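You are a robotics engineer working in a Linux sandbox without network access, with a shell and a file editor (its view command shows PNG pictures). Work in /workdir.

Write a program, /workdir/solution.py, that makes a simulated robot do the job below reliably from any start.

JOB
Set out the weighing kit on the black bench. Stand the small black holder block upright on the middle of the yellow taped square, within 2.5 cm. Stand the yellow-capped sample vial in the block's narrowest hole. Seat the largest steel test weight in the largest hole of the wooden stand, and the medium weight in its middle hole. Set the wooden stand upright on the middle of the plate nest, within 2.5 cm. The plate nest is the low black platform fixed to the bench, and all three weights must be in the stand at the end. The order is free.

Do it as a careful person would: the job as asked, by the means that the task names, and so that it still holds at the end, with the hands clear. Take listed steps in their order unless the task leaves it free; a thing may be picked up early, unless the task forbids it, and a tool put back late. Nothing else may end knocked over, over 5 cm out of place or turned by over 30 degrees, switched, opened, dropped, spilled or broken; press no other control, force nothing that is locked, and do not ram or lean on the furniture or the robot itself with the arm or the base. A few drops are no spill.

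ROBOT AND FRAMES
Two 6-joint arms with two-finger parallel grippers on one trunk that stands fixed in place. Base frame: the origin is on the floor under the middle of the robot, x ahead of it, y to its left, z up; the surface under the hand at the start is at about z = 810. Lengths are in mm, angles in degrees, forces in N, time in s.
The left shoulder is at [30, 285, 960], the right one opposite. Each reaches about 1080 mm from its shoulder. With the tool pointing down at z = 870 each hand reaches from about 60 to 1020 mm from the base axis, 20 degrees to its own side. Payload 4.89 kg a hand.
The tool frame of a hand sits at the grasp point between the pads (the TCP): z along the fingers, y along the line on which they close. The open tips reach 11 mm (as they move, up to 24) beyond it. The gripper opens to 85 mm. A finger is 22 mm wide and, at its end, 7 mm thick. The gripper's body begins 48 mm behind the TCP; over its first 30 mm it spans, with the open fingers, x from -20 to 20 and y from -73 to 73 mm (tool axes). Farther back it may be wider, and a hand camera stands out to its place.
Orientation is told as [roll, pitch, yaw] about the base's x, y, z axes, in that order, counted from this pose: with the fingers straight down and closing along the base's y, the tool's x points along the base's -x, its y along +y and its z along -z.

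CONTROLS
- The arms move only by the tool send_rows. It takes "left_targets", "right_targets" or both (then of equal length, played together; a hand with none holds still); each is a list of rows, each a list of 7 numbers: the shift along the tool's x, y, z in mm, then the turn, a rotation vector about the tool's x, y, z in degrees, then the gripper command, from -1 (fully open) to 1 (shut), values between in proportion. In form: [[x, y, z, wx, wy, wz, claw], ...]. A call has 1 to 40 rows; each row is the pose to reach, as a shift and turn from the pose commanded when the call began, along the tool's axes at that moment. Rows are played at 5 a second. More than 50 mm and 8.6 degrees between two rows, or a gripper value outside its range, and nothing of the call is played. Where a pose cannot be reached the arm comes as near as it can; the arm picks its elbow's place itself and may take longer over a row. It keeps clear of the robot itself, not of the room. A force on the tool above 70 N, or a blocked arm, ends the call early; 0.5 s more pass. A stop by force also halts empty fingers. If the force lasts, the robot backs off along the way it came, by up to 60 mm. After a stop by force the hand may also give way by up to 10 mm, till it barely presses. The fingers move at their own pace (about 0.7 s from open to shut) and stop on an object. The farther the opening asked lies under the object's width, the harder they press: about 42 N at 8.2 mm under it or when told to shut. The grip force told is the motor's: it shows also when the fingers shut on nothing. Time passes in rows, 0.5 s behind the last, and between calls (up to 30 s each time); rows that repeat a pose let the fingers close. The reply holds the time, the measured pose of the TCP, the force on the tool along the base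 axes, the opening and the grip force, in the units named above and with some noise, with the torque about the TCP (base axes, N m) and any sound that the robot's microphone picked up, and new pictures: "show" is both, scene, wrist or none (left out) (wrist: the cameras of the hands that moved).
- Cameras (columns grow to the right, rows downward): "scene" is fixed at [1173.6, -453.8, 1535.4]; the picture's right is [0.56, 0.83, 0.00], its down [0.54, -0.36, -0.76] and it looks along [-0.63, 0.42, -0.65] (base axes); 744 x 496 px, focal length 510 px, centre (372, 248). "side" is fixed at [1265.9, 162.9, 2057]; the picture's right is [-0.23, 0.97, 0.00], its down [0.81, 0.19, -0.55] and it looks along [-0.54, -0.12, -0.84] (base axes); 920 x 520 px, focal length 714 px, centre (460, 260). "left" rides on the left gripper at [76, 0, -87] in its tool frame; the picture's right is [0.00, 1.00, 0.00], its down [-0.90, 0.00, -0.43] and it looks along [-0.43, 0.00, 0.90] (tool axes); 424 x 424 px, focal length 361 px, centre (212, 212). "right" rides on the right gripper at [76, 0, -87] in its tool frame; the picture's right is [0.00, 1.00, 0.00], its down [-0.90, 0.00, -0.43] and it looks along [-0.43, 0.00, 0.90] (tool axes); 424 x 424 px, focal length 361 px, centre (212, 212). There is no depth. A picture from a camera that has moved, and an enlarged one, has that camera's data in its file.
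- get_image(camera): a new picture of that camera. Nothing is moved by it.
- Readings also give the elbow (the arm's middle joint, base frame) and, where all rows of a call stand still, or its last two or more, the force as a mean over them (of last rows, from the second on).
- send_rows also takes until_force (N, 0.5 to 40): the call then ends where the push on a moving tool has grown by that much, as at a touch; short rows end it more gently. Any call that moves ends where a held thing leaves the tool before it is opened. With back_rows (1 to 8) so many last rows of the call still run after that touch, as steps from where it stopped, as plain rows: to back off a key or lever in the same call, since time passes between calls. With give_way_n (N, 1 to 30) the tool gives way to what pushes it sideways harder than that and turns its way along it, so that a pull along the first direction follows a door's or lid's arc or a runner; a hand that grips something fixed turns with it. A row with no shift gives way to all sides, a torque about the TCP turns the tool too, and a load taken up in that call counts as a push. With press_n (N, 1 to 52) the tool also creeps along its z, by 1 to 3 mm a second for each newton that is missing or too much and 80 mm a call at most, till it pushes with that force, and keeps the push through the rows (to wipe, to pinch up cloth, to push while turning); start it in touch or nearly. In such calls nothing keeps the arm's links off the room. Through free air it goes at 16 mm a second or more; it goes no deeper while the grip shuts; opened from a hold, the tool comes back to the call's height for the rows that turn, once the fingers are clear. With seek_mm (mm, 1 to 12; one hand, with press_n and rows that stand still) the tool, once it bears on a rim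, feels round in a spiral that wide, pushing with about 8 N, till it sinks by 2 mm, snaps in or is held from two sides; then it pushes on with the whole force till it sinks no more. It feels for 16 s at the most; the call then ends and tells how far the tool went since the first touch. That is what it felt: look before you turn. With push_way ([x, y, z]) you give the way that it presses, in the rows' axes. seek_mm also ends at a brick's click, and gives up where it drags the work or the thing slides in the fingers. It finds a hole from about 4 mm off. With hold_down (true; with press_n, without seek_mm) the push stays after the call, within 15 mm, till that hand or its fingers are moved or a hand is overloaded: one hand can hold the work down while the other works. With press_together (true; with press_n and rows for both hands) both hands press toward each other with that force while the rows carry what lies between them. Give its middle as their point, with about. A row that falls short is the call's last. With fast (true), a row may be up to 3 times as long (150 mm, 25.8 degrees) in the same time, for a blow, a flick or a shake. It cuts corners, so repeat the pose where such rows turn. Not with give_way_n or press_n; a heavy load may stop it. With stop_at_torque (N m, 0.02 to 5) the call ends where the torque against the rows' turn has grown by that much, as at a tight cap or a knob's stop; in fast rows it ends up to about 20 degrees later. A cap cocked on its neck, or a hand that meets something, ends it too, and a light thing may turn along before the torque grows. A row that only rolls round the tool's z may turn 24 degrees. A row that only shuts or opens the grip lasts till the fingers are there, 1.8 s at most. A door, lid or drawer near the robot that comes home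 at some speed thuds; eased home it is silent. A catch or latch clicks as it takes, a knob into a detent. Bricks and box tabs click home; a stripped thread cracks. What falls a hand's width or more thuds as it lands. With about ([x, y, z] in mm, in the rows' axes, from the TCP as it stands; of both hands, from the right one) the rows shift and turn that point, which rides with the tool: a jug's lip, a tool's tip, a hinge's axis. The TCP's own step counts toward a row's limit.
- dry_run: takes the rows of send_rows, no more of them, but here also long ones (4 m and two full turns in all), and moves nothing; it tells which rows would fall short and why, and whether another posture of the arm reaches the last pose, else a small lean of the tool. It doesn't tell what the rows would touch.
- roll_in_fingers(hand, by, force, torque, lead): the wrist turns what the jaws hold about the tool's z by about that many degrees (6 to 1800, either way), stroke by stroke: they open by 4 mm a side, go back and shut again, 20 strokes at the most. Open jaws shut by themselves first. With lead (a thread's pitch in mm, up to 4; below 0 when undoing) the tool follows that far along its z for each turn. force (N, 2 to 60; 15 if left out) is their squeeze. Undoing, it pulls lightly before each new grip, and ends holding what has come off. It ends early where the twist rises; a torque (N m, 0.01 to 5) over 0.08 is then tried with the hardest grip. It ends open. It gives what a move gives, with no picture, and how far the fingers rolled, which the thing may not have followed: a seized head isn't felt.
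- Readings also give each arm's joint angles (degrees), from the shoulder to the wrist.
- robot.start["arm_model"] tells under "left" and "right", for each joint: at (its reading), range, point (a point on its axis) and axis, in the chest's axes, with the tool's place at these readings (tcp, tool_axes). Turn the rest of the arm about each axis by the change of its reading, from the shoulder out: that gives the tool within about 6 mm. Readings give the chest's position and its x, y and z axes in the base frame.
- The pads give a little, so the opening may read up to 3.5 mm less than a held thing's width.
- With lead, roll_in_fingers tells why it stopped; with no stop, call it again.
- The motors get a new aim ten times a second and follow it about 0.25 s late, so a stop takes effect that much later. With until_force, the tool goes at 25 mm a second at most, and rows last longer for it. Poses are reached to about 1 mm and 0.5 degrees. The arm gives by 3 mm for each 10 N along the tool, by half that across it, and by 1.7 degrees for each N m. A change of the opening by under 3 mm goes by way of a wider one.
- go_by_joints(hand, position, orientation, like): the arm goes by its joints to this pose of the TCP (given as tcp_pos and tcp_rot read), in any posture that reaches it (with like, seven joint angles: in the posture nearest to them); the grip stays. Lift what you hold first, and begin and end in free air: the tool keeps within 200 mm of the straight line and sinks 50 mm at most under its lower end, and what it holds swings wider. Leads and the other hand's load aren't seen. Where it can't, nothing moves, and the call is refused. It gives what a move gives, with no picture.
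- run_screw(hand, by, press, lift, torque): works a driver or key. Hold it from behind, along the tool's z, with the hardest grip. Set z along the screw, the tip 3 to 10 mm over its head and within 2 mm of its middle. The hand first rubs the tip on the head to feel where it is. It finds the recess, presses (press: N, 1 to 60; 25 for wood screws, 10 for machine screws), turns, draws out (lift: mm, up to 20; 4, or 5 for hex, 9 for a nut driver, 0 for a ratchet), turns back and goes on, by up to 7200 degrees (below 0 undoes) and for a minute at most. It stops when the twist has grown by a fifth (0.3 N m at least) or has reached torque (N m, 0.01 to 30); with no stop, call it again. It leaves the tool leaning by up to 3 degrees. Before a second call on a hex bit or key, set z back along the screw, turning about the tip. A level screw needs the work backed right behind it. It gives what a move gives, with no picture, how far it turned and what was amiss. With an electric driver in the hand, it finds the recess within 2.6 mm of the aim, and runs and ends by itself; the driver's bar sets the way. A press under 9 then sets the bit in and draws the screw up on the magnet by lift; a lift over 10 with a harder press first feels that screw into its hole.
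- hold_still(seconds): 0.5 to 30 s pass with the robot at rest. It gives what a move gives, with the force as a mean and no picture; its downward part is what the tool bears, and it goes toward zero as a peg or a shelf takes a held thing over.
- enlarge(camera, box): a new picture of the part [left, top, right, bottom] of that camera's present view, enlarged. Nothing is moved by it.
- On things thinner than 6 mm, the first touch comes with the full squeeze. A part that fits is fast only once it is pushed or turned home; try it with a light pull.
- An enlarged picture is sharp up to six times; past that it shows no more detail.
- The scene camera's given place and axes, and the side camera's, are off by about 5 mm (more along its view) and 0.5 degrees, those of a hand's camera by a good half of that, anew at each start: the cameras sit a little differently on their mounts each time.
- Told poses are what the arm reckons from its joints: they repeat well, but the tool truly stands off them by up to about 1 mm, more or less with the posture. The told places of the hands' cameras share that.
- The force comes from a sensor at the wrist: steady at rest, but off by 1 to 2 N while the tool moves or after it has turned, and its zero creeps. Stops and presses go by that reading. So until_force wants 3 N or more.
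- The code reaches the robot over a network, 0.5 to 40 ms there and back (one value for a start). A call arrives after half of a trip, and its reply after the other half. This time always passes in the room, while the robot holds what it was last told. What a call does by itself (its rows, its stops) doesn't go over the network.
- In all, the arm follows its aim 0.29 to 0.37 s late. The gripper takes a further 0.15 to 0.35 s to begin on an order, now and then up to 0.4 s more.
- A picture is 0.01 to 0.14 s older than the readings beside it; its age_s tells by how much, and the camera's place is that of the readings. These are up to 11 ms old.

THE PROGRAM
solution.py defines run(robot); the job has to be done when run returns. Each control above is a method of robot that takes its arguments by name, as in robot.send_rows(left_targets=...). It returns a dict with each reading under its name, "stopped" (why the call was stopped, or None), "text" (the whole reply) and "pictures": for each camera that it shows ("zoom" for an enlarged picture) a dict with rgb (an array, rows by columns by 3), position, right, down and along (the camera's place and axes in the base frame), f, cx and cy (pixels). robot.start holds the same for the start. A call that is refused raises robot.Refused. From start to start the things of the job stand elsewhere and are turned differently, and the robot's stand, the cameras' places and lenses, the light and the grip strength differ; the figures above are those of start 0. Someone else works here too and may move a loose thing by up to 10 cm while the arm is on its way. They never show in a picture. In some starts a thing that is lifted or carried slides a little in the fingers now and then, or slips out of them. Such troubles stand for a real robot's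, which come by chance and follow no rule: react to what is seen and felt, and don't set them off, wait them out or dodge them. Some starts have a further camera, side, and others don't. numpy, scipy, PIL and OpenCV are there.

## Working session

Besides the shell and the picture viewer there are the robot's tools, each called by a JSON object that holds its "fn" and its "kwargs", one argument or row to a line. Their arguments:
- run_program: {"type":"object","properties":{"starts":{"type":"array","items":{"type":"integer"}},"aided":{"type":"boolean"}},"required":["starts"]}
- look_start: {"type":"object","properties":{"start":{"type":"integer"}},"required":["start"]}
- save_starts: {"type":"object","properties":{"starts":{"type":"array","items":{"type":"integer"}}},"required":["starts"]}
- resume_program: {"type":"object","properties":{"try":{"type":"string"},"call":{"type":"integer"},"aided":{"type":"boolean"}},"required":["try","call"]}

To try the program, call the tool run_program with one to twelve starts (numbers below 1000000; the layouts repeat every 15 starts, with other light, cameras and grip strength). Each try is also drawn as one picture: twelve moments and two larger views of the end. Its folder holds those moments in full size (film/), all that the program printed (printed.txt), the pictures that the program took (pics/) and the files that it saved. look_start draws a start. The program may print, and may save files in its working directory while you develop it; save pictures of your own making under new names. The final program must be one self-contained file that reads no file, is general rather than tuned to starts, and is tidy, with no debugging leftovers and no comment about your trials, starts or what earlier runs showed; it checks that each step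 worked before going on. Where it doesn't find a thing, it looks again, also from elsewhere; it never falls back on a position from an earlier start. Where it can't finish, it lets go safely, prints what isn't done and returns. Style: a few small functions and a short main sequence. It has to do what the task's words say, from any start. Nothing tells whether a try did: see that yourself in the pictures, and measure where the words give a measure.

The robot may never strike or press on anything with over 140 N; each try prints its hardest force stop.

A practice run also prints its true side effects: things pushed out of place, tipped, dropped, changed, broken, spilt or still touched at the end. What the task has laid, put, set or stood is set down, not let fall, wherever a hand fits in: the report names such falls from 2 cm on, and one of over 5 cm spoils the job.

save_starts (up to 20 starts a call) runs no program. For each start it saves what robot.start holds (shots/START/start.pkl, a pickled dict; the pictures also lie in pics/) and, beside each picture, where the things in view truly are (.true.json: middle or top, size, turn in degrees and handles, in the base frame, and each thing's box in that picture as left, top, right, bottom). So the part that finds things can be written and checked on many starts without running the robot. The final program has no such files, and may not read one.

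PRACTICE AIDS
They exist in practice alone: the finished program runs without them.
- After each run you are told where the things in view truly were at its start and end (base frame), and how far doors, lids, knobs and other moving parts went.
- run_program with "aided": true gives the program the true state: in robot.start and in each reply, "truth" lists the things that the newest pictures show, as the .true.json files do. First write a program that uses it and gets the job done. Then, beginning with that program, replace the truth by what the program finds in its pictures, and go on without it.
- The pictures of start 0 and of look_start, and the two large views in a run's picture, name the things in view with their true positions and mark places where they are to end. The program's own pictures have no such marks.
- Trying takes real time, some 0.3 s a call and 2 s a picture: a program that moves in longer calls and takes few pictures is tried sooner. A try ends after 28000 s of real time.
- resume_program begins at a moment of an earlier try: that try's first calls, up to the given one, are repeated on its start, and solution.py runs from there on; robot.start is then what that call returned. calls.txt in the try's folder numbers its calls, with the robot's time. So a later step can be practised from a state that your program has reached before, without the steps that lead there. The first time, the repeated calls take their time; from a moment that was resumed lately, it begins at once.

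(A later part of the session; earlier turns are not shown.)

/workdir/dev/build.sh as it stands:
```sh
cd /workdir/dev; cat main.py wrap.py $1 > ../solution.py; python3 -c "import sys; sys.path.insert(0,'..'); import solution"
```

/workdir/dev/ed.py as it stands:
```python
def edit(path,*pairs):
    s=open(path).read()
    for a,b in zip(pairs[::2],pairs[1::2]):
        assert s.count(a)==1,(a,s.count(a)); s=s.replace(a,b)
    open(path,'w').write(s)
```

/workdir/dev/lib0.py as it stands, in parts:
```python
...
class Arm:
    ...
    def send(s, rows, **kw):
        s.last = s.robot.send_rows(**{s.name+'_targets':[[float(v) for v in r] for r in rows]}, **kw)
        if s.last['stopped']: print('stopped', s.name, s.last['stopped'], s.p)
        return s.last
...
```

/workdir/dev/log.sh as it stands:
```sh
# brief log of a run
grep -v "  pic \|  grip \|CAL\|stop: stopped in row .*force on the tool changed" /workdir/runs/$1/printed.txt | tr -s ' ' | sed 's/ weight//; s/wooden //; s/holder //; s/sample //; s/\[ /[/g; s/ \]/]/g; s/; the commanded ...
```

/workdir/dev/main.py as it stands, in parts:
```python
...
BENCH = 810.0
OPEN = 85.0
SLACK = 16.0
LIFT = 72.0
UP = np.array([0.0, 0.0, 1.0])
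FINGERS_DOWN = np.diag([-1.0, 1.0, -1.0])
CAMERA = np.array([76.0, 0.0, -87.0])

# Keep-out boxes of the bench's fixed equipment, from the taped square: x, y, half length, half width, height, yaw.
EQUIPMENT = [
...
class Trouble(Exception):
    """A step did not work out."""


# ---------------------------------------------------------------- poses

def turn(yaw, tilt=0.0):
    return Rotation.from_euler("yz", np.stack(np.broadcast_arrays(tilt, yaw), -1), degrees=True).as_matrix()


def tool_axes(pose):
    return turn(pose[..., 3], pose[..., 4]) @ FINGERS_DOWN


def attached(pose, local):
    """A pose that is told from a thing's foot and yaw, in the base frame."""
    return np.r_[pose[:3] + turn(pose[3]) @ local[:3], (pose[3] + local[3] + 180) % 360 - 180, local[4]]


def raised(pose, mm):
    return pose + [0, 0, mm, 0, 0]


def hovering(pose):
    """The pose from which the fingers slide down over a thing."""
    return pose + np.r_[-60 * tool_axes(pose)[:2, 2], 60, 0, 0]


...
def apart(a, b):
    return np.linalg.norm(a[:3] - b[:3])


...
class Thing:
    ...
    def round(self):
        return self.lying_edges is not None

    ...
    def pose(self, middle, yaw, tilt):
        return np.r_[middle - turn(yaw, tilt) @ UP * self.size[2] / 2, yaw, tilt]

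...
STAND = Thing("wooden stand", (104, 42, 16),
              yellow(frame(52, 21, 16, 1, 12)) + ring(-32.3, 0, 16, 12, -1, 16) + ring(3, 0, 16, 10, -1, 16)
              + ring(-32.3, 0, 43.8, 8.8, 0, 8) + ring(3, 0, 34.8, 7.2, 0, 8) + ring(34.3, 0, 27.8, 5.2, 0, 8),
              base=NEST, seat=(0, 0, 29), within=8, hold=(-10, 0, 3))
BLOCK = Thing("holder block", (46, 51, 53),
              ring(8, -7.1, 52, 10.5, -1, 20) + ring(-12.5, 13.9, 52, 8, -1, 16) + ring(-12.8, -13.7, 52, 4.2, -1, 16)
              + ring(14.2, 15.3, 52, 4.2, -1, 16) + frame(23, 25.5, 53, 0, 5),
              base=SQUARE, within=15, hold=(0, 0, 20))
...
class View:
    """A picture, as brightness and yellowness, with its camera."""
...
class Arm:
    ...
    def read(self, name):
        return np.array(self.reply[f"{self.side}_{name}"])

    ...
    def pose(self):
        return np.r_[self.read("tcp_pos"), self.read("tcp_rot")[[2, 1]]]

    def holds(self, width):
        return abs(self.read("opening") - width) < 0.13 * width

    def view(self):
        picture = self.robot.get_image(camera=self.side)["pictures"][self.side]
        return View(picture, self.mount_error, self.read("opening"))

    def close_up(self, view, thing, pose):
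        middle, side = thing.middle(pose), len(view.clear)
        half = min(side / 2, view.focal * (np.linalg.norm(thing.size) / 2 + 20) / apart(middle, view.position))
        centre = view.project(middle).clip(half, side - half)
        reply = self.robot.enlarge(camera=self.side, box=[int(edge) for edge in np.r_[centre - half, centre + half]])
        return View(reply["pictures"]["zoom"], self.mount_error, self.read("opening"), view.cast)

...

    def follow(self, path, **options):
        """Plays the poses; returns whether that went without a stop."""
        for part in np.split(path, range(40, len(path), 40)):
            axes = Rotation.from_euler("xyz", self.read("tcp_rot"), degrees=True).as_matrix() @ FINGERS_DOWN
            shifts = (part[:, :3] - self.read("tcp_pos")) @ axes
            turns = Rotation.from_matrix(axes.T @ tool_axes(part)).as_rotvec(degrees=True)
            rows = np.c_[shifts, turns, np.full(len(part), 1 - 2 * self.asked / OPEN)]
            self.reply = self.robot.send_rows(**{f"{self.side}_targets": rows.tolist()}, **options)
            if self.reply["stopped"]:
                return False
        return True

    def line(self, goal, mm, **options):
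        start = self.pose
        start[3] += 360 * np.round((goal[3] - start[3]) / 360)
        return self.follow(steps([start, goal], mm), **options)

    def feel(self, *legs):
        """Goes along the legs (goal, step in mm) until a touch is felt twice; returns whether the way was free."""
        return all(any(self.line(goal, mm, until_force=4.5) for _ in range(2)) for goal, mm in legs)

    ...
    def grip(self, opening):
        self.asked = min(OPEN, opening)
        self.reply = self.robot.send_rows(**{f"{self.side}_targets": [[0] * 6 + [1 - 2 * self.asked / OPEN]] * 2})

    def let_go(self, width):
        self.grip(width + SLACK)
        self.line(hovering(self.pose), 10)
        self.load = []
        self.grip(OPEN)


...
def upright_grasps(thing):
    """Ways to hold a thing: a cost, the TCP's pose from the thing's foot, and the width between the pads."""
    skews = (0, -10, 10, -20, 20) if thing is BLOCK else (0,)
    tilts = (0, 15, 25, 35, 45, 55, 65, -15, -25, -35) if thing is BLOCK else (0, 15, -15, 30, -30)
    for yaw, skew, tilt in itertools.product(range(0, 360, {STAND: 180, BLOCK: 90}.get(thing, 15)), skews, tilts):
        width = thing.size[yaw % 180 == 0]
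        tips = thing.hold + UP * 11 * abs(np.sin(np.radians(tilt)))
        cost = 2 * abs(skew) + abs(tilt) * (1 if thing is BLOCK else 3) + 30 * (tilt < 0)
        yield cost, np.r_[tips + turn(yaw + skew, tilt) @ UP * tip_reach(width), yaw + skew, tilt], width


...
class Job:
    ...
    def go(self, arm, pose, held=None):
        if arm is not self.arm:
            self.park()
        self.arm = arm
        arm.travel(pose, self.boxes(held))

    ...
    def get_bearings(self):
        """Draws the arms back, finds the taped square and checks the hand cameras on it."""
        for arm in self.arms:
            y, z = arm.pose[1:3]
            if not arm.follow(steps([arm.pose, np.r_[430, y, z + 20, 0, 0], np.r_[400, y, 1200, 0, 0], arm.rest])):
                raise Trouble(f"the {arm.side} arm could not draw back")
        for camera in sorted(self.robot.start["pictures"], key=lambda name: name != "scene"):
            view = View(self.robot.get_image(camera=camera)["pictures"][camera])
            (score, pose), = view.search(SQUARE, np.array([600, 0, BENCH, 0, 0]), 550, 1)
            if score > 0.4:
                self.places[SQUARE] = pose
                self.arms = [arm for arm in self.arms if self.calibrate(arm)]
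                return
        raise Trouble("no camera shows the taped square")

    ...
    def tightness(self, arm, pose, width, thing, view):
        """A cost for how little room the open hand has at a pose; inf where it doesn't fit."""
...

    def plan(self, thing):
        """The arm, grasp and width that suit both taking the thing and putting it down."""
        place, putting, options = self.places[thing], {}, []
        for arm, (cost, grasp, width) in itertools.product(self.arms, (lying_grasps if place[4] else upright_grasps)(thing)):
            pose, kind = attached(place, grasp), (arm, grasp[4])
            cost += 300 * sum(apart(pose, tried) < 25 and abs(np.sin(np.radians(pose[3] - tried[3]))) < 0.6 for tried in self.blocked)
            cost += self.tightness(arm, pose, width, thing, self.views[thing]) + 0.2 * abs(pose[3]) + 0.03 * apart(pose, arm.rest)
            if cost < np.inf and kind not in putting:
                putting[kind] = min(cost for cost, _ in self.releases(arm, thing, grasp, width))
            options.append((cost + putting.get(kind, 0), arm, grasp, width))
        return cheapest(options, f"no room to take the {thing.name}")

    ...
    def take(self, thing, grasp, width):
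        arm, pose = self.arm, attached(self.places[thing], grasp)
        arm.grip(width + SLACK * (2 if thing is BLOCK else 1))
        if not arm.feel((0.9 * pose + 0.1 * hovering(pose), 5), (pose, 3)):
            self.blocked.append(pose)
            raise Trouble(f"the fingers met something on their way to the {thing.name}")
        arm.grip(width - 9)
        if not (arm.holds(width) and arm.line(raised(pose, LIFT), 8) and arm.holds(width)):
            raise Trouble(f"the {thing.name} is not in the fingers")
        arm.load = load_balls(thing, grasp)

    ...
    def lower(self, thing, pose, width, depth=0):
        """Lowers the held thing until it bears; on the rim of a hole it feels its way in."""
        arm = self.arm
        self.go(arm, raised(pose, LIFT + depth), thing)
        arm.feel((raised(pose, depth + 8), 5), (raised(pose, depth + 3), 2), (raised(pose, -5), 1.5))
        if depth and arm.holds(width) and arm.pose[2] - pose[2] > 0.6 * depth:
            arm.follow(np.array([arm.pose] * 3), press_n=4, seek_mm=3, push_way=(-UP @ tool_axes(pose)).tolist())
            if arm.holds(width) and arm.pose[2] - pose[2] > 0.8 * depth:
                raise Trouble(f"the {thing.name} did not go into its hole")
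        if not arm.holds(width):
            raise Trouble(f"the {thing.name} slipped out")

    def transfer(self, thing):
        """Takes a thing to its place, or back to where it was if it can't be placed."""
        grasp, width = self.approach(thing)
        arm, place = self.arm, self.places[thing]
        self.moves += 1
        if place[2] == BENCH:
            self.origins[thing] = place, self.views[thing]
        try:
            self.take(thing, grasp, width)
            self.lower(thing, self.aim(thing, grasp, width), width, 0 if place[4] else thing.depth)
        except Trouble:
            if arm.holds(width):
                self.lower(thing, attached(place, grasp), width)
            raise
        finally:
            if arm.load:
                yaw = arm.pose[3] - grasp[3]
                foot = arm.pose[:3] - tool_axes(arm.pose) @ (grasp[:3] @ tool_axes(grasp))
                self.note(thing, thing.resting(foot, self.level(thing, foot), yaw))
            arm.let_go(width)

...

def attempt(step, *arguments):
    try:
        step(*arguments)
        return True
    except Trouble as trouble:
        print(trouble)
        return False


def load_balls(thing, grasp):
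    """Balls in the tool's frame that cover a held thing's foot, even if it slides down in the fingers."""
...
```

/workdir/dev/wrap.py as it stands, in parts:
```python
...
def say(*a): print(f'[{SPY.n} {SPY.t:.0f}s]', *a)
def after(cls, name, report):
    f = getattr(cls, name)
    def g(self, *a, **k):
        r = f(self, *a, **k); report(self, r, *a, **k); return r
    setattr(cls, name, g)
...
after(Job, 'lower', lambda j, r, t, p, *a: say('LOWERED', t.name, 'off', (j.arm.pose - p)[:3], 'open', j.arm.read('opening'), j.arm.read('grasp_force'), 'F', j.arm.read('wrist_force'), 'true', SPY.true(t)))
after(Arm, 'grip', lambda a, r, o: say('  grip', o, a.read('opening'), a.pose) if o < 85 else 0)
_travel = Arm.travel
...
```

```bash
cd /workdir/dev; cp main.py main_v2.py; cat > e.py <<'EOF'
from ed import edit
edit('main.py',
'''    """A step did not work out."""

''', '''    """A step did not work out."""


def ask(robot, control, **arguments):
    try:
        return getattr(robot, control)(**arguments)
    except robot.Refused as refusal:
        raise Trouble(f"{control} was refused: {refusal}") from refusal


def attempt(step, *arguments):
    """Runs a step; returns whether it worked, and tells why if not."""
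    try:
        step(*arguments)
        return True
    except Trouble as trouble:
        print(trouble)
        return False

''',
'''def attempt(step, *arguments):
    try:
        step(*arguments)
        return True
    except Trouble as trouble:
        print(trouble)
        return False


''', '',
'''picture = self.robot.get_image(camera=self.side)["pictures"][self.side]''', '''picture = ask(self.robot, "get_image", camera=self.side)["pictures"][self.side]''',
'''reply = self.robot.enlarge(camera=self.side, box=''', '''reply = ask(self.robot, "enlarge", camera=self.side, box=''',
'''            self.reply = self.robot.send_rows(**{f"{self.side}_targets": rows.tolist()}, **options)
''', '''            self.send(np.c_[shifts, turns], **options)
''',
'''            rows = np.c_[shifts, turns, np.full(len(part), 1 - 2 * self.asked / OPEN)]
''', '',
'''    def follow(self, path, **options):
''', '''    def send(self, moves, **options):
        rows = np.c_[moves, np.full(len(moves), 1 - 2 * self.asked / OPEN)]
        self.reply = ask(self.robot, "send_rows", **{f"{self.side}_targets": rows.tolist()}, **options)

    def follow(self, path, **options):
''',
'''        self.reply = self.robot.send_rows(**{f"{self.side}_targets": [[0] * 6 + [1 - 2 * self.asked / OPEN]] * 2})
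''', '''        self.send(np.zeros((2, 6)))
''',
'''        self.grip(width + SLACK)
        self.line(hovering(self.pose), 10)
''', '''        if self.asked < width:
            self.grip(width + SLACK)
        self.line(hovering(self.pose), 10)
''',
'''View(self.robot.get_image(camera=camera)["pictures"][camera])''', '''View(ask(self.robot, "get_image", camera=camera)["pictures"][camera])''',
# grasps
'''    skews = (0, -10, 10, -20, 20) if thing is BLOCK else (0,)
''', '''    yaws = range(0, 360, {STAND: 180, BLOCK: 90}.get(thing, 15))
    skews = (0, -10, 10, -20, 20) if thing is BLOCK else (0,)
    shifts = (0, -28, 28) if thing is STAND else (0,)
''',
'''    for yaw, skew, tilt in itertools.product(range(0, 360, {STAND: 180, BLOCK: 90}.get(thing, 15)), skews, tilts):
''', '''    for yaw, skew, shift, tilt in itertools.product(yaws, skews, shifts, tilts):
''',
'''        tips = thing.hold + UP * 11 * abs(np.sin(np.radians(tilt)))
        cost = 2 * abs(skew) + abs(tilt)''', '''        tips = thing.hold + np.r_[shift, 0, 11 * abs(np.sin(np.radians(tilt)))]
        cost = 2 * abs(skew) + 6 * abs(shift) + abs(tilt)''',
'''            cost += 300 * sum(apart(pose, tried) < 25 and abs(np.sin(np.radians(pose[3] - tried[3]))) < 0.6 for tried in self.blocked)
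            cost += self.tightness(arm, pose, width, thing, self.views[thing]) + 0.2 * abs(pose[3]) + 0.03 * apart(pose, arm.rest)
''', '''            cost += 300 * self.times_blocked(pose) + 0.2 * abs(pose[3]) + 0.03 * apart(pose, arm.rest)
            cost += self.tightness(arm, pose, width, thing, self.views[thing])
''',
'''    def plan(self, thing):
''', '''    def times_blocked(self, pose):
        return sum(apart(pose, tried) < 25 and abs(np.sin(np.radians(pose[3] - tried[3]))) < 0.6 for tried in self.blocked)

    def plan(self, thing):
''',
'''        arm.grip(width + SLACK * (2 if thing is BLOCK else 1))
''', '''        arm.grip(width + max(5, SLACK * (2 if thing is BLOCK else 1) / 2 ** self.times_blocked(pose)))
''',
'''        """Lowers the held thing until it bears; on the rim of a hole it feels its way in."""
        arm = self.arm
        self.go(arm, raised(pose, LIFT + depth), thing)
        arm.feel((raised(pose, depth + 8), 5), (raised(pose, depth + 3), 2), (raised(pose, -5), 1.5))
        if depth and arm.holds(width) and arm.pose[2] - pose[2] > 0.6 * depth:
            arm.follow(''', '''        """Lowers the held thing until it bears; on the rim of a hole it tries just beside, and then feels its way in."""
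        arm = self.arm
        self.go(arm, raised(pose, LIFT + depth), thing)
        arm.feel((raised(pose, depth + 8), 5))
        for x, y in PROBES:
            probe = attached(pose, np.r_[x, y, 0, 0, pose[4]])
            arm.feel((raised(probe, depth + 3), 2), (raised(probe, -5), 1.5))
            if not (depth and arm.holds(width) and arm.pose[2] - pose[2] > 0.6 * depth):
                break
            arm.line(raised(arm.pose, 5), 3)
        else:
            arm.follow(''',
'''CAMERA = np.array([76.0, 0.0, -87.0])
''', '''CAMERA = np.array([76.0, 0.0, -87.0])
PROBES = [(0, 0), (0.9, 0), (-0.9, 0), (0.5, 0.8), (-0.5, -0.8), (-0.5, 0.8), (0.5, -0.8), (1.8, 0), (-1.8, 0)]
''')
EOF
python3 e.py; grep -n "def lower" -A22 main.py; cd ..; grep -h "LOWERED sample vial" runs/01[0-6]*/printed.txt | tr -s ' ' | cut -c1-170; grep -h -B6 "LOWERED sample vial" runs/015_start1[123]/printed.txt | cut -c1-200
```

```text
801:    def lower(self, thing, pose, width, depth=0):
802-        """Lowers the held thing until it bears; on the rim of a hole it tries just beside, and then feels its way in."""
803-        arm = self.arm
804-        self.go(arm, raised(pose, LIFT + depth), thing)
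805-        arm.feel((raised(pose, depth + 8), 5))
806-        for x, y in PROBES:
807-            probe = attached(pose, np.r_[x, y, 0, 0, pose[4]])
808-            arm.feel((raised(probe, depth + 3), 2), (raised(probe, -5), 1.5))
809-            if not (depth and arm.holds(width) and arm.pose[2] - pose[2] > 0.6 * depth):
810-                break
811-            arm.line(raised(arm.pose, 5), 3)
812-        else:
813-            arm.follow(np.array([arm.pose] * 3), press_n=4, seek_mm=3, push_way=(-UP @ tool_axes(pose)).tolist())
814-            if arm.holds(width) and arm.pose[2] - pose[2] > 0.8 * depth:
815-                raise Trouble(f"the {thing.name} did not go into its hole")
816-        if not arm.holds(width):
817-            raise Trouble(f"the {thing.name} slipped out")
818-
819-    def transfer(self, thing):
820-        """Takes a thing to its place, or back to where it was if it can't be placed."""
821-        grasp, width = self.approach(thing)
822-        arm, place = self.arm, self.places[thing]
823-        self.moves += 1
[185 294s] LOWERED sample vial off [-0.8 -0.3 1.3] open 14.4 36.6 F [-0.8 -0.5 -0.2] true [ 506. -74. 837. -126. 0.]
[256 439s] LOWERED sample vial off [-0. 0.1 0.6] open 14.4 25.2 F [-0.3 -0.4 0.8] true [474. -9. 836. -34. 0.]
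[185 283s] LOWERED sample vial off [-0. -0.5 0.8] open 14.4 31.0 F [-0.4 0.2 -0.3] true [493. 58. 836. 164. 1.]
[184 275s] LOWERED sample vial off [-2.1 0.5 0.6] open 14.8 16.7 F [0.7 0.2 1.1] true [507. 30. 835. -64. 1.]
[178 301s] LOWERED sample vial off [0.6 1.1 0. ] open 14.4 25.7 F [-0.1 -0.1 0.2] true [ 492. 70. 835. -127. 0.]
[240 404s] LOWERED sample vial off [-2.4 -0.8 0.5] open 14.3 25.2 F [-1. -0.2 0.4] true [491. 167. 836. -50. 2.]
[196 312s] LOWERED sample vial off [-0.1 0.3 2.8] open 14.4 27.3 F [ 0.5 -0.1 0.7] true [474. -4. 835. -34. 1.]
[190 291s] LOWERED sample vial off [0.6 0.2 0.4] open 14.5 16.3 F [-0.2 -0.3 1.2] true [509. -9. 835. 129. 2.]
[184 280s] LOWERED sample vial off [-0.1 0.3 1. ] open 14.4 26.5 F [ 0.1 -0.6 1.2] true [478. 50. 836. 93. 0.]
[207 269s] LOWERED sample vial off [-2. 1.4 1.4] open 14.3 28.2 F [-0.5 -0.2 0.7] true [ 515. -308. 837. -120. 1.]
[203 307s] LOWERED sample vial off [ 1.7 -0.6 0.6] open 14.8 28.5 F [0.4 0.2 0.7] true [506. -72. 836. 87. 0.]
[237 351s] LOWERED sample vial off [ 0.2 -0.2 -0.6] open 14.4 13.9 F [0.1 0.4 0.8] true [ 623. -289. 810. -1. 1.]
[260 397s] LOWERED sample vial off [-0.4 -0. 0.7] open 14.1 13.2 F [-0.1 0.5 0.8] true [475. -7. 835. -3. 0.]
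[188 286s] LOWERED sample vial off [ 0.2 -2. 0.6] open 14.9 21.1 F [0.1 0.1 0.4] true [507. 51. 835. 25. 2.]
[191 286s] LOWERED sample vial off [0.5 0.1 0.8] open 14.8 15.2 F [0.1 0.3 0.5] true [505. -45. 836. -25. 0.]
[191 288s] LOWERED sample vial off [-0.8 4.6 0.6] open 14.4 29.5 F [ 0. -0.4 -0.1] true [491. -24. 835. -18. 1.]
[326 410s] LOWERED sample vial off [-2. -1.3 0.1] open 14.8 32.9 F [ 0.1 -0.1 0.3] true [491. -27. 835. -17. 2.]
[196 298s] LOWERED sample vial off [-0.8 -0.4 0. ] open 14.4 22.7 F [-0.6 -0.4 0.5] true [ 472. -12. 835. -152. 1.]
[279 462s] LOWERED sample vial off [1.4 2.6 1.2] open 14.5 31.1 F [0.5 0.5 0.4] true [ 505. -69. 835. -123. 1.]
[196 290s] LOWERED sample vial off [-1.9 -2.6 1.4] open 14.3 28.1 F [-0.2 0.1 1.3] true [ 512. -310. 838. -120. 0.]
[454 673s] LOWERED sample vial off [ 0.2 0. -1.1] open 14.5 18.3 F [ 0.4 -0.1 0.2] true [ 500. -196. 810. -3. 0.]
[477 712s] LOWERED sample vial off [-0.4 -1.6 19.3] open 14.7 17.8 F [0.2 0.1 0. ] true [475. -4. 854. -4. 14.]
[304 480s] LOWERED sample vial off [ 0.4 -0.5 -1.5] open 14.5 26.3 F [0.1 0.5 0.6] true [ 285. -244. 810. 170. 0.]
[327 521s] LOWERED sample vial off [0.5 0.3 0.1] open 14.5 27.2 F [-0.5 -0.1 0.2] true [506. 53. 835. 171. 1.]
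[365 513s] LOWERED sample vial off [0.3 0.1 0.4] open 46.4 21.1 F [ 0.2 -0.4 1.2] true [ 452. -78. 807. -134. 90.]
[387 556s] LOWERED sample vial off [-0.1 0. 0.2] open 14.4 17.7 F [-0.2 -0.3 0.8] true [453. -78. 810. -77. 1.]
[410 597s] LOWERED sample vial off [-1. 0.4 0.6] open 14.4 15.4 F [-0.2 -1. 0.7] true [512. 41. 835. -77. 2.]
[313 504s] LOWERED sample vial off [-0. -0.7 -0.2] open 14.4 33.7 F [ 0.1 -0.3 0.9] true [ 448. -288. 807. -45. 90.]
[334 548s] LOWERED sample vial off [ 0. -0.3 0.5] open 14.4 31.7 F [0.6 0. 1.4] true [ 447. -288. 810. -40. 0.]
[357 605s] LOWERED sample vial off [-0.7 1.1 1.4] open 14.7 33.2 F [ 0. -1.1 0.6] true [491. 71. 837. -39. 1.]
[178 263s]   grip 6 14.9 [365.   94.3 862.2  -0.3   0.1]
[182 268s]      pic 86 holder block 0.93 [491.9  40.6 810.  270.3   0. ]
[182 268s]   spot holder block [491.9  40.6 810.  270.3   0. ] true [493.  41. 810. -90.   0.]
[186 276s]    stop: stopped in row 5 (left hand): the force on the tool changed by as much as was asked; the commanded p
[187 277s]    stop: stopped in row 3 (left hand): the force on the tool changed by as much as was asked; the commanded p
[188 286s]    stop: stopped in row 3 (left hand): it sank and bears again, or is held from two sides; the commanded pose
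[188 286s] LOWERED sample vial off [ 0.2 -2.   0.6] open 14.9 21.1 F [0.1 0.1 0.4] true [507.  51. 835.  25.   2.]
--
[179 261s]   grip 31.0 31.2 [ 218.5 -225.5  921.5   -0.1    0.1]
[182 267s]   grip 6 14.8 [ 218.9 -225.7  861.4   -0.1    0. ]
[186 273s]      pic 89 holder block 0.89 [496.8 -61.3 810.  284.7   0. ]
[186 273s]   spot holder block [496.8 -61.3 810.  284.7   0. ] true [495. -61. 810. -75.   0.]
[190 285s]    stop: stopped in row 24 (right hand): the force on the tool changed by as much as was asked; the commanded
[191 286s]    stop: stopped in row 3 (right hand): the force on the tool changed by as much as was asked; the commanded 
[191 286s] LOWERED sample vial off [0.5 0.1 0.8] open 14.8 15.2 F [0.1 0.3 0.5] true [505. -45. 836. -25.   0.]
--
[181 265s]   grip 6 14.8 [ 604.1 -109.8  862.     0.    -0.3]
[185 270s]      pic 88 holder block 0.91 [493.9  -9.2 810.  134.9   0. ]
[185 270s]   spot holder block [493.9  -9.2 810.  134.9   0. ] true [494.  -9. 810. 135.   0.]
[189 277s]    stop: stopped in row 4 (right hand): the force on the tool changed by as much as was asked; the commanded 
[190 278s]    stop: stopped in row 3 (right hand): the force on the tool changed by as much as was asked; the commanded 
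[191 288s]    stop: stopped in row 3 (right hand): it sank and bears again, or is held from two sides; the commanded pos
[191 288s] LOWERED sample vial off [-0.8  4.6  0.6] open 14.4 29.5 F [ 0.  -0.4 -0.1] true [491. -24. 835. -18.   1.]
--
[316 388s]   grip 6 14.8 [492.  -29.3 888.5 -90.1  15.4]
[320 392s]      pic 188 holder block 0.84 [493.9  -5.4 810.  135.5   0. ]
[320 392s]   spot holder block [493.9  -5.4 810.  135.5   0. ] true [493.  -6. 810. 135.   0.]
[324 400s]    stop: stopped in row 6 (right hand): the force on the tool changed by as much as was asked; the commanded 
[325 401s]    stop: stopped in row 3 (right hand): the force on the tool changed by as much as was asked; the commanded 
[326 410s]    stop: stopped in row 3 (right hand): it sank and bears again, or is held from two sides; the commanded pos
[326 410s] LOWERED sample vial off [-2.  -1.3  0.1] open 14.8 32.9 F [ 0.1 -0.1  0.3] true [491. -27. 835. -17.   2.]
```

```bash
cd /workdir/dev; cat > e.py <<'EOF'
from ed import edit
s=open('main.py').read()
a=s.index('    def lower(self, thing, pose, width, depth=0):'); b=s.index('    def transfer(self, thing):')
edit('main.py', s[a:b], '''    def enter(self, thing, pose, width):
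        """Gets the held thing into its hole: on the rim it tries just beside, and at last feels round. Returns the seated pose."""
        arm = self.arm
        for x, y in PROBES:
            probe = attached(pose, np.r_[x, y, 0, 0, pose[4]])
            if x or y:
                arm.line(raised(probe, arm.pose[2] - pose[2] + 5), 3)
            if not arm.holds(width) or arm.line(raised(probe, 0.6 * thing.depth), 1.5, until_force=4):
                return probe
        arm.send(np.zeros((3, 6)), press_n=4, seek_mm=4, push_way=(-UP @ tool_axes(pose)).tolist())
        if arm.holds(width) and arm.pose[2] - pose[2] > 0.8 * thing.depth:
            raise Trouble(f"the {thing.name} did not go into its hole")
        return raised(arm.pose, pose[2] - arm.pose[2])

    def lower(self, thing, pose, width, depth=0):
        """Carries the held thing over a place and lowers it until it bears."""
        arm = self.arm
        self.go(arm, raised(pose, LIFT + depth), thing)
        arm.feel((raised(pose, depth + 8), 5), (raised(pose, depth + 3), 2))
        arm.feel((raised(self.enter(thing, pose, width) if depth else pose, -5), 1.5))
        if not arm.holds(width):
            raise Trouble(f"the {thing.name} slipped out")

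''',
'''            if arm.holds(width):
                self.lower(thing, attached(place, grasp), width)
            raise
''', '''            if arm.holds(width) and not attempt(self.lower, thing, attached(place, grasp), width) and arm.holds(width):
                arm.feel((raised(arm.pose, BENCH + grasp[2] - arm.pose[2]), 4))
            raise
''',
'''PROBES = [(0, 0), (0.9, 0), (-0.9, 0), (0.5, 0.8), (-0.5, -0.8), (-0.5, 0.8), (0.5, -0.8), (1.8, 0), (-1.8, 0)]''',
'''PROBES = [(0, 0), (1, 0), (-1, 0), (0, 1), (0, -1), (2, 0), (-2, 0), (1, 1), (-1, 1), (-1, -1), (1, -1)]''')
edit('wrap.py', '''after(Arm, 'grip',''', '''after(Job, 'enter', lambda j, r, t, p, w: say('ENTER', t.name, j.arm.side, ((r - p)[:3] @ turn(p[3]))[:2], 'yaw', p[3:], 'base yaw', round(j.places[t.base][3])))
after(Arm, 'grip',''')
EOF
python3 e.py; sh build.sh; sed -i 's/grep -v " spot \[a-z \]\* \\\[/grep -v "ENTER.*\\[-\\?0\\. -\\?0\\.\\] yaw\\| spot [a-z ]* \\[/' odd.sh; cat odd.sh
```

```text
# only the unusual lines of runs
for d in /workdir/runs/$1*; do echo "== $(basename $d)"; sh /workdir/dev/log.sh $(basename $d) ${2:-130} | grep -v "ENTER.*\[-\?0\. -\?0\.\] yaw\| spot [a-z ]* \[\|kit is set\|^ $" | grep -v "PLAN .* 0\.\]$" | awk '/LOWERED/{match($0,/off \[[^]]*\]/); split(substr($0,RSTART+5,RLENGTH-6),o," "); if (o[3]<2 && o[3]>-2 && o[1]*o[1]+o[2]*o[2]<2) next} {k=$0; sub(/^\[[0-9]+ [0-9]+s\]/,"",k); if (k!=p) print; p=k}' | sed 's/stop: stopped in row 3 .* it sank.*/SEEK/'; done
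```

{"fn": "run_program", "kwargs": {
  "starts": [3,9,11,13,16,17],
  "aided": true
}}

```text
start 3: the program ran to its end; ended at 336 s after 240 calls; force stops 0; side effects: none; picture: runs/017_start3/film.png
truly, at the start (base frame, mm): vial holder block middle [787.0, -50.0, 836.0], turned -167.0 degrees; yellow taped square top [492.0, 40.0, 810.0], turned -90.0 degrees; sample vial middle [452.0, -78.0, 833.0], turned -65.0 degrees; holder block narrow hole top [802.0, -60.0, 835.0], turned -167.0 degrees; hundred gram test weight middle [317.0, -164.0, 829.0], turned -162.0 degrees; 100 gram hole of the stand top [279.0, 19.0, 816.0], turned -90.0 degrees; fifty gram test weight middle [258.0, 205.0, 825.0], turned -62.0 degrees; 50 gram hole of the stand top [279.0, -16.0, 816.0], turned -90.0 degrees; test weight stand middle [279.0, -13.0, 818.0], turned -90.0 degrees; plate nest top [735.0, 203.0, 839.0], turned -90.0 degrees; glass vial middle [851.0, 213.0, 962.0], turned -60.0 degrees; front clamp jaw middle [830.0, 213.0, 925.0], slid to -1.1 (shut -1.0, open 3.0); rear clamp jaw middle [873.0, 213.0, 925.0], slid to -1.1 (shut -1.0, open 3.0); microplate lid middle [408.0, 190.0, 823.0], turned -90.0 degrees; microplate middle [408.0, 190.0, 817.0], turned -90.0 degrees; vial clamp module middle [858.0, 213.0, 875.0], turned -90.0 degrees
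truly, at the end (base frame, mm): vial holder block middle [494.0, 40.0, 836.0], turned -135.0 degrees; yellow taped square top [492.0, 40.0, 810.0], turned -90.0 degrees; sample vial middle [512.0, 39.0, 858.0], turned -63.0 degrees; holder block narrow hole top [512.0, 40.0, 835.0], turned -135.0 degrees; hundred gram test weight middle [737.0, 234.0, 864.0], turned 107.0 degrees; 100 gram hole of the stand top [737.0, 234.0, 845.0], turned -91.0 degrees; fifty gram test weight middle [736.0, 200.0, 860.0], turned -152.0 degrees; 50 gram hole of the stand top [736.0, 199.0, 845.0], turned -91.0 degrees; test weight stand middle [736.0, 202.0, 847.0], turned -91.0 degrees; plate nest top [735.0, 203.0, 839.0], turned -90.0 degrees
truly, parts that move: front clamp jaw slides from -1 (shut) to 3 (open) mm: -1.1 at the start, -1.1 to -1.1 on the way, -1.1 at the end; rear clamp jaw slides from -1 (shut) to 3 (open) mm: -1.1 at the start, -1.1 to -1.1 on the way, -1.1 at the end; emergency stop slides from 0 (shut) to 6 (open) mm: 0 at the start, 0 to 0 on the way, 0 at the end

start 9: the program ran to its end; ended at 486 s after 321 calls; force stops 0; side effects: none; picture: runs/017_start9/film.png
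truly, at the start (base frame, mm): vial holder block middle [900.0, -156.0, 836.0], turned 11.0 degrees; yellow taped square top [492.0, -10.0, 810.0], turned -90.0 degrees; sample vial middle [623.0, -288.0, 833.0], turned -132.0 degrees; holder block narrow hole top [885.0, -145.0, 835.0], turned 11.0 degrees; hundred gram test weight middle [473.0, -110.0, 829.0], turned 95.0 degrees; 100 gram hole of the stand top [357.0, 25.0, 816.0], turned -90.0 degrees; fifty gram test weight middle [379.0, 199.0, 825.0], turned -115.0 degrees; 50 gram hole of the stand top [357.0, -10.0, 816.0], turned -90.0 degrees; test weight stand middle [357.0, -7.0, 818.0], turned -90.0 degrees; plate nest top [735.0, 153.0, 839.0], turned -90.0 degrees; microplate lid middle [463.0, 140.0, 823.0], turned -90.0 degrees; sample vial middle [506.0, 320.0, 836.0], turned -71.0 degrees; microplate middle [463.0, 140.0, 817.0], turned -90.0 degrees; front clamp jaw middle [830.0, 163.0, 925.0], slid to -1.1 (shut -1.0, open 3.0); vial rack middle [476.0, 310.0, 824.0], turned -90.0 degrees; glass vial middle [851.0, 163.0, 962.0], turned -60.0 degrees
truly, at the end (base frame, mm): vial holder block middle [480.0, -17.0, 836.0], turned 31.0 degrees; yellow taped square top [492.0, -10.0, 810.0], turned -90.0 degrees; sample vial middle [461.0, -11.0, 858.0], turned -137.0 degrees; holder block narrow hole top [462.0, -12.0, 835.0], turned 31.0 degrees; hundred gram test weight middle [737.0, 184.0, 864.0], turned 129.0 degrees; 100 gram hole of the stand top [737.0, 185.0, 845.0], turned -90.0 degrees; fifty gram test weight middle [737.0, 151.0, 860.0], turned -28.0 degrees; 50 gram hole of the stand top [737.0, 150.0, 845.0], turned -90.0 degrees; test weight stand middle [737.0, 153.0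, 847.0], turned -90.0 degrees; plate nest top [735.0, 153.0, 839.0], turned -90.0 degrees
truly, parts that move: front clamp jaw slides from -1 (shut) to 3 (open) mm: -1.1 at the start, -1.1 to -1.1 on the way, -1.1 at the end; rear clamp jaw slides from -1 (shut) to 3 (open) mm: -1.1 at the start, -1.1 to -1.1 on the way, -1.1 at the end; emergency stop slides from 0 (shut) to 6 (open) mm: 0 at the start, 0 to 0 on the way, 0 at the end

start 11: the program ran to its end; ended at 336 s after 247 calls; force stops 0; side effects: none; picture: runs/017_start11/film.png
truly, at the start (base frame, mm): vial holder block middle [885.0, -48.0, 836.0], turned -92.0 degrees; yellow taped square top [492.0, 40.0, 810.0], turned -90.0 degrees; sample vial middle [366.0, 95.0, 833.0], turned 23.0 degrees; holder block narrow hole top [899.0, -36.0, 835.0], turned -92.0 degrees; hundred gram test weight middle [468.0, -36.0, 829.0], turned -4.0 degrees; 100 gram hole of the stand top [251.0, 104.0, 816.0], turned -90.0 degrees; fifty gram test weight middle [272.0, 196.0, 825.0], turned -172.0 degrees; 50 gram hole of the stand top [251.0, 69.0, 816.0], turned -90.0 degrees; test weight stand middle [251.0, 72.0, 818.0], turned -90.0 degrees; plate nest top [735.0, 203.0, 839.0], turned -90.0 degrees; sample vial middle [459.0, 370.0, 836.0], turned -71.0 degrees; sample vial middle [459.0, 410.0, 836.0], turned -102.0 degrees; vial rack middle [429.0, 360.0, 824.0], turned -90.0 degrees; sample vial middle [399.0, 410.0, 836.0], turned -104.0 degrees; clamp valve middle [655.0, 518.0, 862.0], turned to 0.0 degrees (shut 0.0, open 90.0); microplate lid middle [416.0, 190.0, 823.0], turned -90.0 degrees
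truly, at the end (base frame, mm): vial holder block middle [493.0, 40.0, 836.0], turned -135.0 degrees; yellow taped square top [492.0, 40.0, 810.0], turned -90.0 degrees; sample vial middle [511.0, 40.0, 858.0], turned 25.0 degrees; holder block narrow hole top [511.0, 40.0, 835.0], turned -135.0 degrees; hundred gram test weight middle [737.0, 234.0, 864.0], turned 10.0 degrees; 100 gram hole of the stand top [736.0, 234.0, 845.0], turned -91.0 degrees; fifty gram test weight middle [735.0, 199.0, 860.0], turned -80.0 degrees; 50 gram hole of the stand top [736.0, 199.0, 845.0], turned -91.0 degrees; test weight stand middle [736.0, 202.0, 847.0], turned -91.0 degrees; plate nest top [735.0, 203.0, 839.0], turned -90.0 degrees
truly, parts that move: clamp valve turns from 0 (shut) to 90 (open) degrees: 0 at the start, 0 to 0 on the way, 0 at the end; front clamp jaw slides from -1 (shut) to 3 (open) mm: -1.1 at the start, -1.1 to -1.1 on the way, -1.1 at the end; rear clamp jaw slides from -1 (shut) to 3 (open) mm: -1.1 at the start, -1.1 to -1.1 on the way, -1.1 at the end; emergency stop slides from 0 (shut) to 6 (open) mm: 0 at the start, 0 to 0 on the way, 0 at the end

start 13: the program ran to its end; ended at 313 s after 237 calls; force stops 0; side effects: none; picture: runs/017_start13/film.png
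truly, at the start (base frame, mm): vial holder block middle [774.0, -102.0, 836.0], turned 114.0 degrees; yellow taped square top [492.0, -10.0, 810.0], turned -90.0 degrees; sample vial middle [603.0, -110.0, 833.0], turned -19.0 degrees; holder block narrow hole top [767.0, -119.0, 835.0], turned 114.0 degrees; hundred gram test weight middle [287.0, -32.0, 829.0], turned 162.0 degrees; 100 gram hole of the stand top [226.0, 87.0, 816.0], turned -90.0 degrees; fifty gram test weight middle [253.0, 190.0, 825.0], turned 62.0 degrees; 50 gram hole of the stand top [226.0, 52.0, 816.0], turned -90.0 degrees; test weight stand middle [226.0, 55.0, 818.0], turned -90.0 degrees; plate nest top [734.0, 154.0, 839.0], turned -90.0 degrees; emergency stop middle [731.0, 465.0, 899.0], slid to 0.0 (shut 0.0, open 6.0); clamp valve middle [655.0, 468.0, 862.0], turned to 0.0 degrees (shut 0.0, open 90.0); air pump switch middle [655.0, 528.0, 862.0], turned to 0.0 degrees (shut 0.0, open 90.0); glass vial middle [851.0, 163.0, 962.0], turned -60.0 degrees; sample vial middle [482.0, 360.0, 836.0], turned -102.0 degrees; front clamp jaw middle [830.0, 163.0, 925.0], slid to -1.1 (shut -1.0, open 3.0)
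truly, at the end (base frame, mm): vial holder block middle [494.0, -9.0, 836.0], turned 135.0 degrees; yellow taped square top [492.0, -10.0, 810.0], turned -90.0 degrees; sample vial middle [493.0, -27.0, 858.0], turned -17.0 degrees; holder block narrow hole top [493.0, -27.0, 835.0], turned 135.0 degrees; hundred gram test weight middle [736.0, 184.0, 864.0], turned 73.0 degrees; 100 gram hole of the stand top [736.0, 184.0, 845.0], turned -90.0 degrees; fifty gram test weight middle [735.0, 148.0, 860.0], turned 152.0 degrees; 50 gram hole of the stand top [736.0, 149.0, 845.0], turned -90.0 degrees; test weight stand middle [736.0, 152.0, 847.0], turned -90.0 degrees; plate nest top [734.0, 154.0, 839.0], turned -90.0 degrees
truly, parts that move: emergency stop slides from 0 (shut) to 6 (open) mm: 0 at the start, 0 to 0 on the way, 0 at the end; clamp valve turns from 0 (shut) to 90 (open) degrees: 0 at the start, 0 to 0 on the way, 0 at the end; air pump switch turns from 0 (shut) to 90 (open) degrees: 0 at the start, 0 to 0 on the way, 0 at the end; front clamp jaw slides from -1 (shut) to 3 (open) mm: -1.1 at the start, -1.1 to -1.1 on the way, -1.1 at the end; rear clamp jaw slides from -1 (shut) to 3 (open) mm: -1.1 at the start, -1.1 to -1.1 on the way, -1.1 at the end

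start 16: the program ran to its end; ended at 310 s after 233 calls; force stops 0; side effects: none; picture: runs/017_start16/film.png
truly, at the start (base frame, mm): vial holder block middle [864.0, -151.0, 836.0], turned 40.0 degrees; yellow taped square top [492.0, -10.0, 810.0], turned -90.0 degrees; sample vial middle [499.0, -196.0, 833.0], turned -36.0 degrees; holder block narrow hole top [846.0, -149.0, 835.0], turned 40.0 degrees; hundred gram test weight middle [425.0, -70.0, 829.0], turned -21.0 degrees; 100 gram hole of the stand top [272.0, 24.0, 816.0], turned -90.0 degrees; fifty gram test weight middle [351.0, 152.0, 825.0], turned 88.0 degrees; 50 gram hole of the stand top [272.0, -11.0, 816.0], turned -90.0 degrees; test weight stand middle [272.0, -8.0, 818.0], turned -90.0 degrees; plate nest top [735.0, 153.0, 839.0], turned -90.0 degrees; sample vial middle [535.0, 291.0, 836.0], turned -71.0 degrees; microplate lid middle [492.0, 111.0, 823.0], turned -90.0 degrees; vial rack middle [505.0, 281.0, 824.0], turned -90.0 degrees; microplate middle [492.0, 111.0, 817.0], turned -90.0 degrees; sample vial middle [535.0, 331.0, 836.0], turned -102.0 degrees; sample vial middle [475.0, 331.0, 836.0], turned -104.0 degrees
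truly, at the end (base frame, mm): vial holder block middle [492.0, -10.0, 836.0], turned 31.0 degrees; yellow taped square top [492.0, -10.0, 810.0], turned -90.0 degrees; sample vial middle [474.0, -5.0, 858.0], turned -34.0 degrees; holder block narrow hole top [474.0, -5.0, 835.0], turned 31.0 degrees; hundred gram test weight middle [738.0, 184.0, 864.0], turned 54.0 degrees; 100 gram hole of the stand top [737.0, 184.0, 845.0], turned -90.0 degrees; fifty gram test weight middle [736.0, 148.0, 860.0], turned 177.0 degrees; 50 gram hole of the stand top [737.0, 149.0, 845.0], turned -90.0 degrees; test weight stand middle [737.0, 152.0, 847.0], turned -90.0 degrees; plate nest top [735.0, 153.0, 839.0], turned -90.0 degrees
truly, parts that move: front clamp jaw slides from -1 (shut) to 3 (open) mm: -1.1 at the start, -1.1 to -1.1 on the way, -1.1 at the end; rear clamp jaw slides from -1 (shut) to 3 (open) mm: -1.1 at the start, -1.1 to -1.1 on the way, -1.1 at the end; emergency stop slides from 0 (shut) to 6 (open) mm: 0 at the start, 0 to 0 on the way, 0 at the end; balance calibrate key slides from 0 (shut) to 2 (open) mm: -0 at the start, -0 to -0 on the way, -0 at the end; balance tare key slides from 0 (shut) to 2 (open) mm: -0 at the start, -0 to -0 on the way, -0 at the end

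start 17: the program ran to its end; ended at 309 s after 220 calls; force stops 0; side effects: none; picture: runs/017_start17/film.png
truly, at the start (base frame, mm): vial holder block middle [819.0, 8.0, 836.0], turned -56.0 degrees; yellow taped square top [492.0, 40.0, 810.0], turned -90.0 degrees; sample vial middle [284.0, -244.0, 833.0], turned 163.0 degrees; holder block narrow hole top [823.0, 26.0, 835.0], turned -56.0 degrees; hundred gram test weight middle [429.0, -1.0, 829.0], turned 160.0 degrees; 100 gram hole of the stand top [253.0, 97.0, 816.0], turned -90.0 degrees; fifty gram test weight middle [262.0, 246.0, 825.0], turned 141.0 degrees; 50 gram hole of the stand top [253.0, 62.0, 816.0], turned -90.0 degrees; test weight stand middle [253.0, 65.0, 818.0], turned -90.0 degrees; plate nest top [734.0, 204.0, 839.0], turned -90.0 degrees; glass vial middle [851.0, 213.0, 962.0], turned -60.0 degrees; front clamp jaw middle [830.0, 213.0, 925.0], slid to -1.1 (shut -1.0, open 3.0); sample vial middle [480.0, 370.0, 836.0], turned -71.0 degrees; sample vial middle [480.0, 410.0, 836.0], turned -102.0 degrees; rear clamp jaw middle [873.0, 213.0, 925.0], slid to -1.1 (shut -1.0, open 3.0); emergency stop middle [731.0, 515.0, 899.0], slid to 0.0 (shut 0.0, open 6.0)
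truly, at the end (base frame, mm): vial holder block middle [493.0, 41.0, 836.0], turned -45.0 degrees; yellow taped square top [492.0, 40.0, 810.0], turned -90.0 degrees; sample vial middle [494.0, 59.0, 858.0], turned 165.0 degrees; holder block narrow hole top [494.0, 59.0, 835.0], turned -45.0 degrees; hundred gram test weight middle [736.0, 235.0, 864.0], turned -125.0 degrees; 100 gram hole of the stand top [736.0, 235.0, 845.0], turned -91.0 degrees; fifty gram test weight middle [735.0, 200.0, 860.0], turned 169.0 degrees; 50 gram hole of the stand top [735.0, 200.0, 845.0], turned -91.0 degrees; test weight stand middle [735.0, 203.0, 847.0], turned -91.0 degrees; plate nest top [734.0, 204.0, 839.0], turned -90.0 degrees
truly, parts that move: front clamp jaw slides from -1 (shut) to 3 (open) mm: -1.1 at the start, -1.1 to -1.1 on the way, -1.1 at the end; rear clamp jaw slides from -1 (shut) to 3 (open) mm: -1.1 at the start, -1.1 to -1.1 on the way, -1.1 at the end; emergency stop slides from 0 (shut) to 6 (open) mm: 0 at the start, 0 to 0 on the way, 0 at the end
```

```bash
cd /workdir; rm -rf runs/*/pics; sh dev/odd.sh 017; sh dev/log.sh 017_start9 | tail -50
```

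```text
== 017_start11
[80 120s] LOWERED largest off [-0.1 -0.1 2.4] open 21.6 30.2 F [-0.1 0.3 0.6] true [251. 104. 816. 11. 0.]
[88 126s] spot largest NO true [251. 104. 816. 11. 0.]
[102 141s] spot medium NO true [208. 123. 810. -168. 0.]
[160 220s] PLAN block left [878.7 -48.5 853.8 -1.6 -15.] [-0. -5.6 43.8 90. -15.]
[169 241s] stop: stopped in row 11 (left hand): the held thing left the tool
the block is not in the fingers
[174 246s] PLAN block left [877.3 -48.3 853.8 -1.7 -15.] [-0. -5.6 43.8 90. -15.]
== 017_start13
[89 123s] ENTER largest right [1. 0.] yaw [-90. 0.] base yaw 270
[148 203s] LOWERED stand off [0.1 -0. 2.2] open 42.0 34.5 F [0.4 0.4 -2.2] true [736. 152. 839. -90. 0.]
[203 289s] ENTER vial right [0. 1.] yaw [0.3 0.] base yaw 135
== 017_start16
[89 124s] ENTER largest right [1. -0.] yaw [89.9 0.] base yaw 270
[121 173s] ENTER medium left [1. -0.] yaw [89.6 0.] base yaw 270
[159 216s] PLAN block left [858.2 -143.9 854.3 129.9 25.] [0. 9.2 44.3 90. 25.]
== 017_start17
== 017_start3
[82 123s] ENTER largest right [-1. 0.] yaw [-90. 0.] base yaw 270
[206 311s] ENTER vial right [-1. 1.] yaw [0.5 0.] base yaw 226
== 017_start9
[79 113s] stop: stopped in row 10 (right hand): the held thing left the tool
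the largest is not in the fingers
[85 119s] PLAN largest right [469.8 -79.2 838.3 -83.9 -35.] [27. -0. 17.3 180. -35.]
[143 225s] stop: stopped in row 8 (left hand): the held thing left the tool
the medium is not in the fingers
[173 267s] spot stand NO true [357. -7. 810. -90. 0.]
[199 296s] LOWERED stand off [-0.1 0.2 4.9] open 42.0 16.7 F [-0.2 0.4 -2.] true [737. 153. 839. -90. 0.]
[208 306s] PLAN block right [893.9 -141.3 853.1 111.2 45.] [-2.7 15.1 43.1 100. 45.]
[219 336s] stop: stopped in row 10 (right hand): the held thing left the tool
[219 336s] TRAVEL right [669.5 -65.3 922.6 116.4 44.9] [484. 2.3 925.1 120. 45.] [33.2 40.3 0. 76.5 110. 134.6 -80.3] []
stopped in row 10 (right hand): the held thing left the tool
[225 342s] PLAN block left [794. -117.6 853.8 113.8 15.] [0. 5.6 43.8 90. 15.]
[249 386s] PLAN vial right [610.1 -288.2 863.7 0. -30.] [-12.2 0. 53.7 0. -30.]
[287 463s] SEEK
[287 463s] ENTER vial right [-1.3 -4.4] yaw [-0.1 -30.] base yaw 30
[289 465s] LOWERED vial off [-1.5 -4. 20.6] open 14.4 16.3 F [-0.3 -0.1 -0.3] true [468. -11. 854. -129. 19.]
[143 225s] stop: stopped in row 8 (left hand): the held thing left the tool
the medium is not in the fingers
[148 230s] spot medium [379.6 197.2 810. 0. 0.] true [380. 197. 810. -118. 0.]
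[148 230s] PLAN medium left [379.6 197.2 846.5 0. 0.] [0. 0. 36.5 0. 0.]
[151 233s] spot medium [379.9 197.3 810. 0. 0.] true [380. 197. 810. -118. 0.]
[160 250s] spot stand [356.7 -7.9 810. 270. 0.] true [357. -7. 810. -90. 0.]
[164 258s] ENTER medium left [0. 0.] yaw [90. 0.] base yaw 270
[166 261s] LOWERED medium off [-0. 0.3 -0.4] open 18.1 16.9 F [0.8 -0.6 0.] true [357. -10. 816. -29. 0.]
[173 267s] spot stand NO true [357. -7. 810. -90. 0.]
[176 269s] spot stand [356.6 -8. 810. 270. 0.] true [357. -7. 810. -90. 0.]
[178 269s] spot medium [356.1 -9.2 816. 0. 0.] true [357. -9. 816. -29. 0.]
[180 269s] spot stand [356.6 -8.1 810. 270. 0.] true [357. -7. 810. -90. 0.]
[182 269s] spot small [356.6 -41.3 816. 0. 0.] true [357. -41. 816. -90. 0.]
[184 269s] spot stand [356.5 -8.7 810. 270. 0.] true [357. -7. 810. -90. 0.]
[184 269s] PLAN stand left [356.5 1.3 835.3 90. 0.] [-10. 0. 25.3 180. 0.]
[187 272s] spot stand [356.6 -8.1 810. 269.9 0.] true [357. -7. 810. -90. 0.]
[199 296s] LOWERED stand off [-0.1 0.2 4.9] open 42.0 16.7 F [-0.2 0.4 -2.] true [737. 153. 839. -90. 0.]
[204 302s] spot stand [736.4 151.2 839. 270.1 0.] true [737. 153. 839. -90. 0.]
[208 306s] spot block [899.4 -155.6 810. 11.2 0.] true [900. -156. 810. 11. 0.]
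[208 306s] PLAN block right [893.9 -141.3 853.1 111.2 45.] [-2.7 15.1 43.1 100. 45.]
[212 321s] spot block [899.2 -156.3 810. 11.2 0.] true [900. -156. 810. 11. 0.]
[219 336s] stop: stopped in row 10 (right hand): the held thing left the tool
[219 336s] TRAVEL right [669.5 -65.3 922.6 116.4 44.9] [484. 2.3 925.1 120. 45.] [33.2 40.3 0. 76.5 110. 134.6 -80.3] []
stopped in row 10 (right hand): the held thing left the tool
[225 342s] spot block [796.3 -122.8 810. 23.8 0.] true [797. -122. 810. 24. 0.]
[225 342s] PLAN block left [794. -117.6 853.8 113.8 15.] [0. 5.6 43.8 90. 15.]
[229 355s] spot block [796.2 -122. 810. 23.9 0.] true [797. -122. 810. 24. 0.]
[240 378s] LOWERED block off [0.4 -0.2 0.8] open 46.0 16.3 F [-0.4 -0.1 -0.1] true [492. -12. 810. 30. 0.]
[245 383s] spot block [491.7 -12.1 810. 29.9 0.] true [492. -12. 810. 30. 0.]
[249 386s] spot vial [622.4 -288.2 810. 0. 0.] true [623. -288. 810. -132. 0.]
[249 386s] PLAN vial right [610.1 -288.2 863.7 0. -30.] [-12.2 0. 53.7 0. -30.]
[253 397s] spot vial [622.8 -288.6 810. 0. 0.] true [623. -288. 810. -132. 0.]
[262 413s] spot block [491.1 -12.8 810. 29.9 0.] true [492. -12. 810. 30. 0.]
[287 463s] stop: stopped in row 3 (right hand): it sank and bears again, or is held from two sides
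[287 463s] ENTER vial right [-1.3 -4.4] yaw [-0.1 -30.] base yaw 30
[289 465s] LOWERED vial off [-1.5 -4. 20.6] open 14.4 16.3 F [-0.3 -0.1 -0.3] true [468. -11. 854. -129. 19.]
[294 470s] spot block [478.4 -17.5 810. 31. 0.] true [480. -17. 810. 31. 0.]
[296 470s] spot vial [460.6 -12.5 835. 0. 0.] true [461. -11. 835. -137. 0.]
[300 475s] spot stand [736.7 152.2 839. 270.1 0.] true [737. 153. 839. -90. 0.]
[302 475s] spot largest [736.9 183.1 845. 0. 0.] true [737. 184. 845. 129. 0.]
[304 475s] spot stand [736.6 152. 839. 270.1 0.] true [737. 153. 839. -90. 0.]
[306 475s] spot medium [736.5 149.7 845. 0. 0.] true [737. 151. 845. -28. 0.]
[308 475s] spot stand [736.6 152. 839. 270.1 0.] true [737. 153. 839. -90. 0.]
[310 475s] spot small [736.6 119.4 845. 0. 0.] true [737. 119. 845. -90. 0.]
[312 475s] spot stand [736.6 152. 839. 270.1 0.] true [737. 153. 839. -90. 0.]
[316 480s] spot block [479.1 -17.3 810. 31.2 0.] true [480. -17. 810. 31. 0.]
[318 480s] spot block [479.1 -17.3 810. 31.2 0.] true [480. -17. 810. 31. 0.]
[320 480s] spot vial [460.9 -12.3 835. 0. 0.] true [461. -11. 835. -137. 0.]
The weighing kit is set out.
 
```

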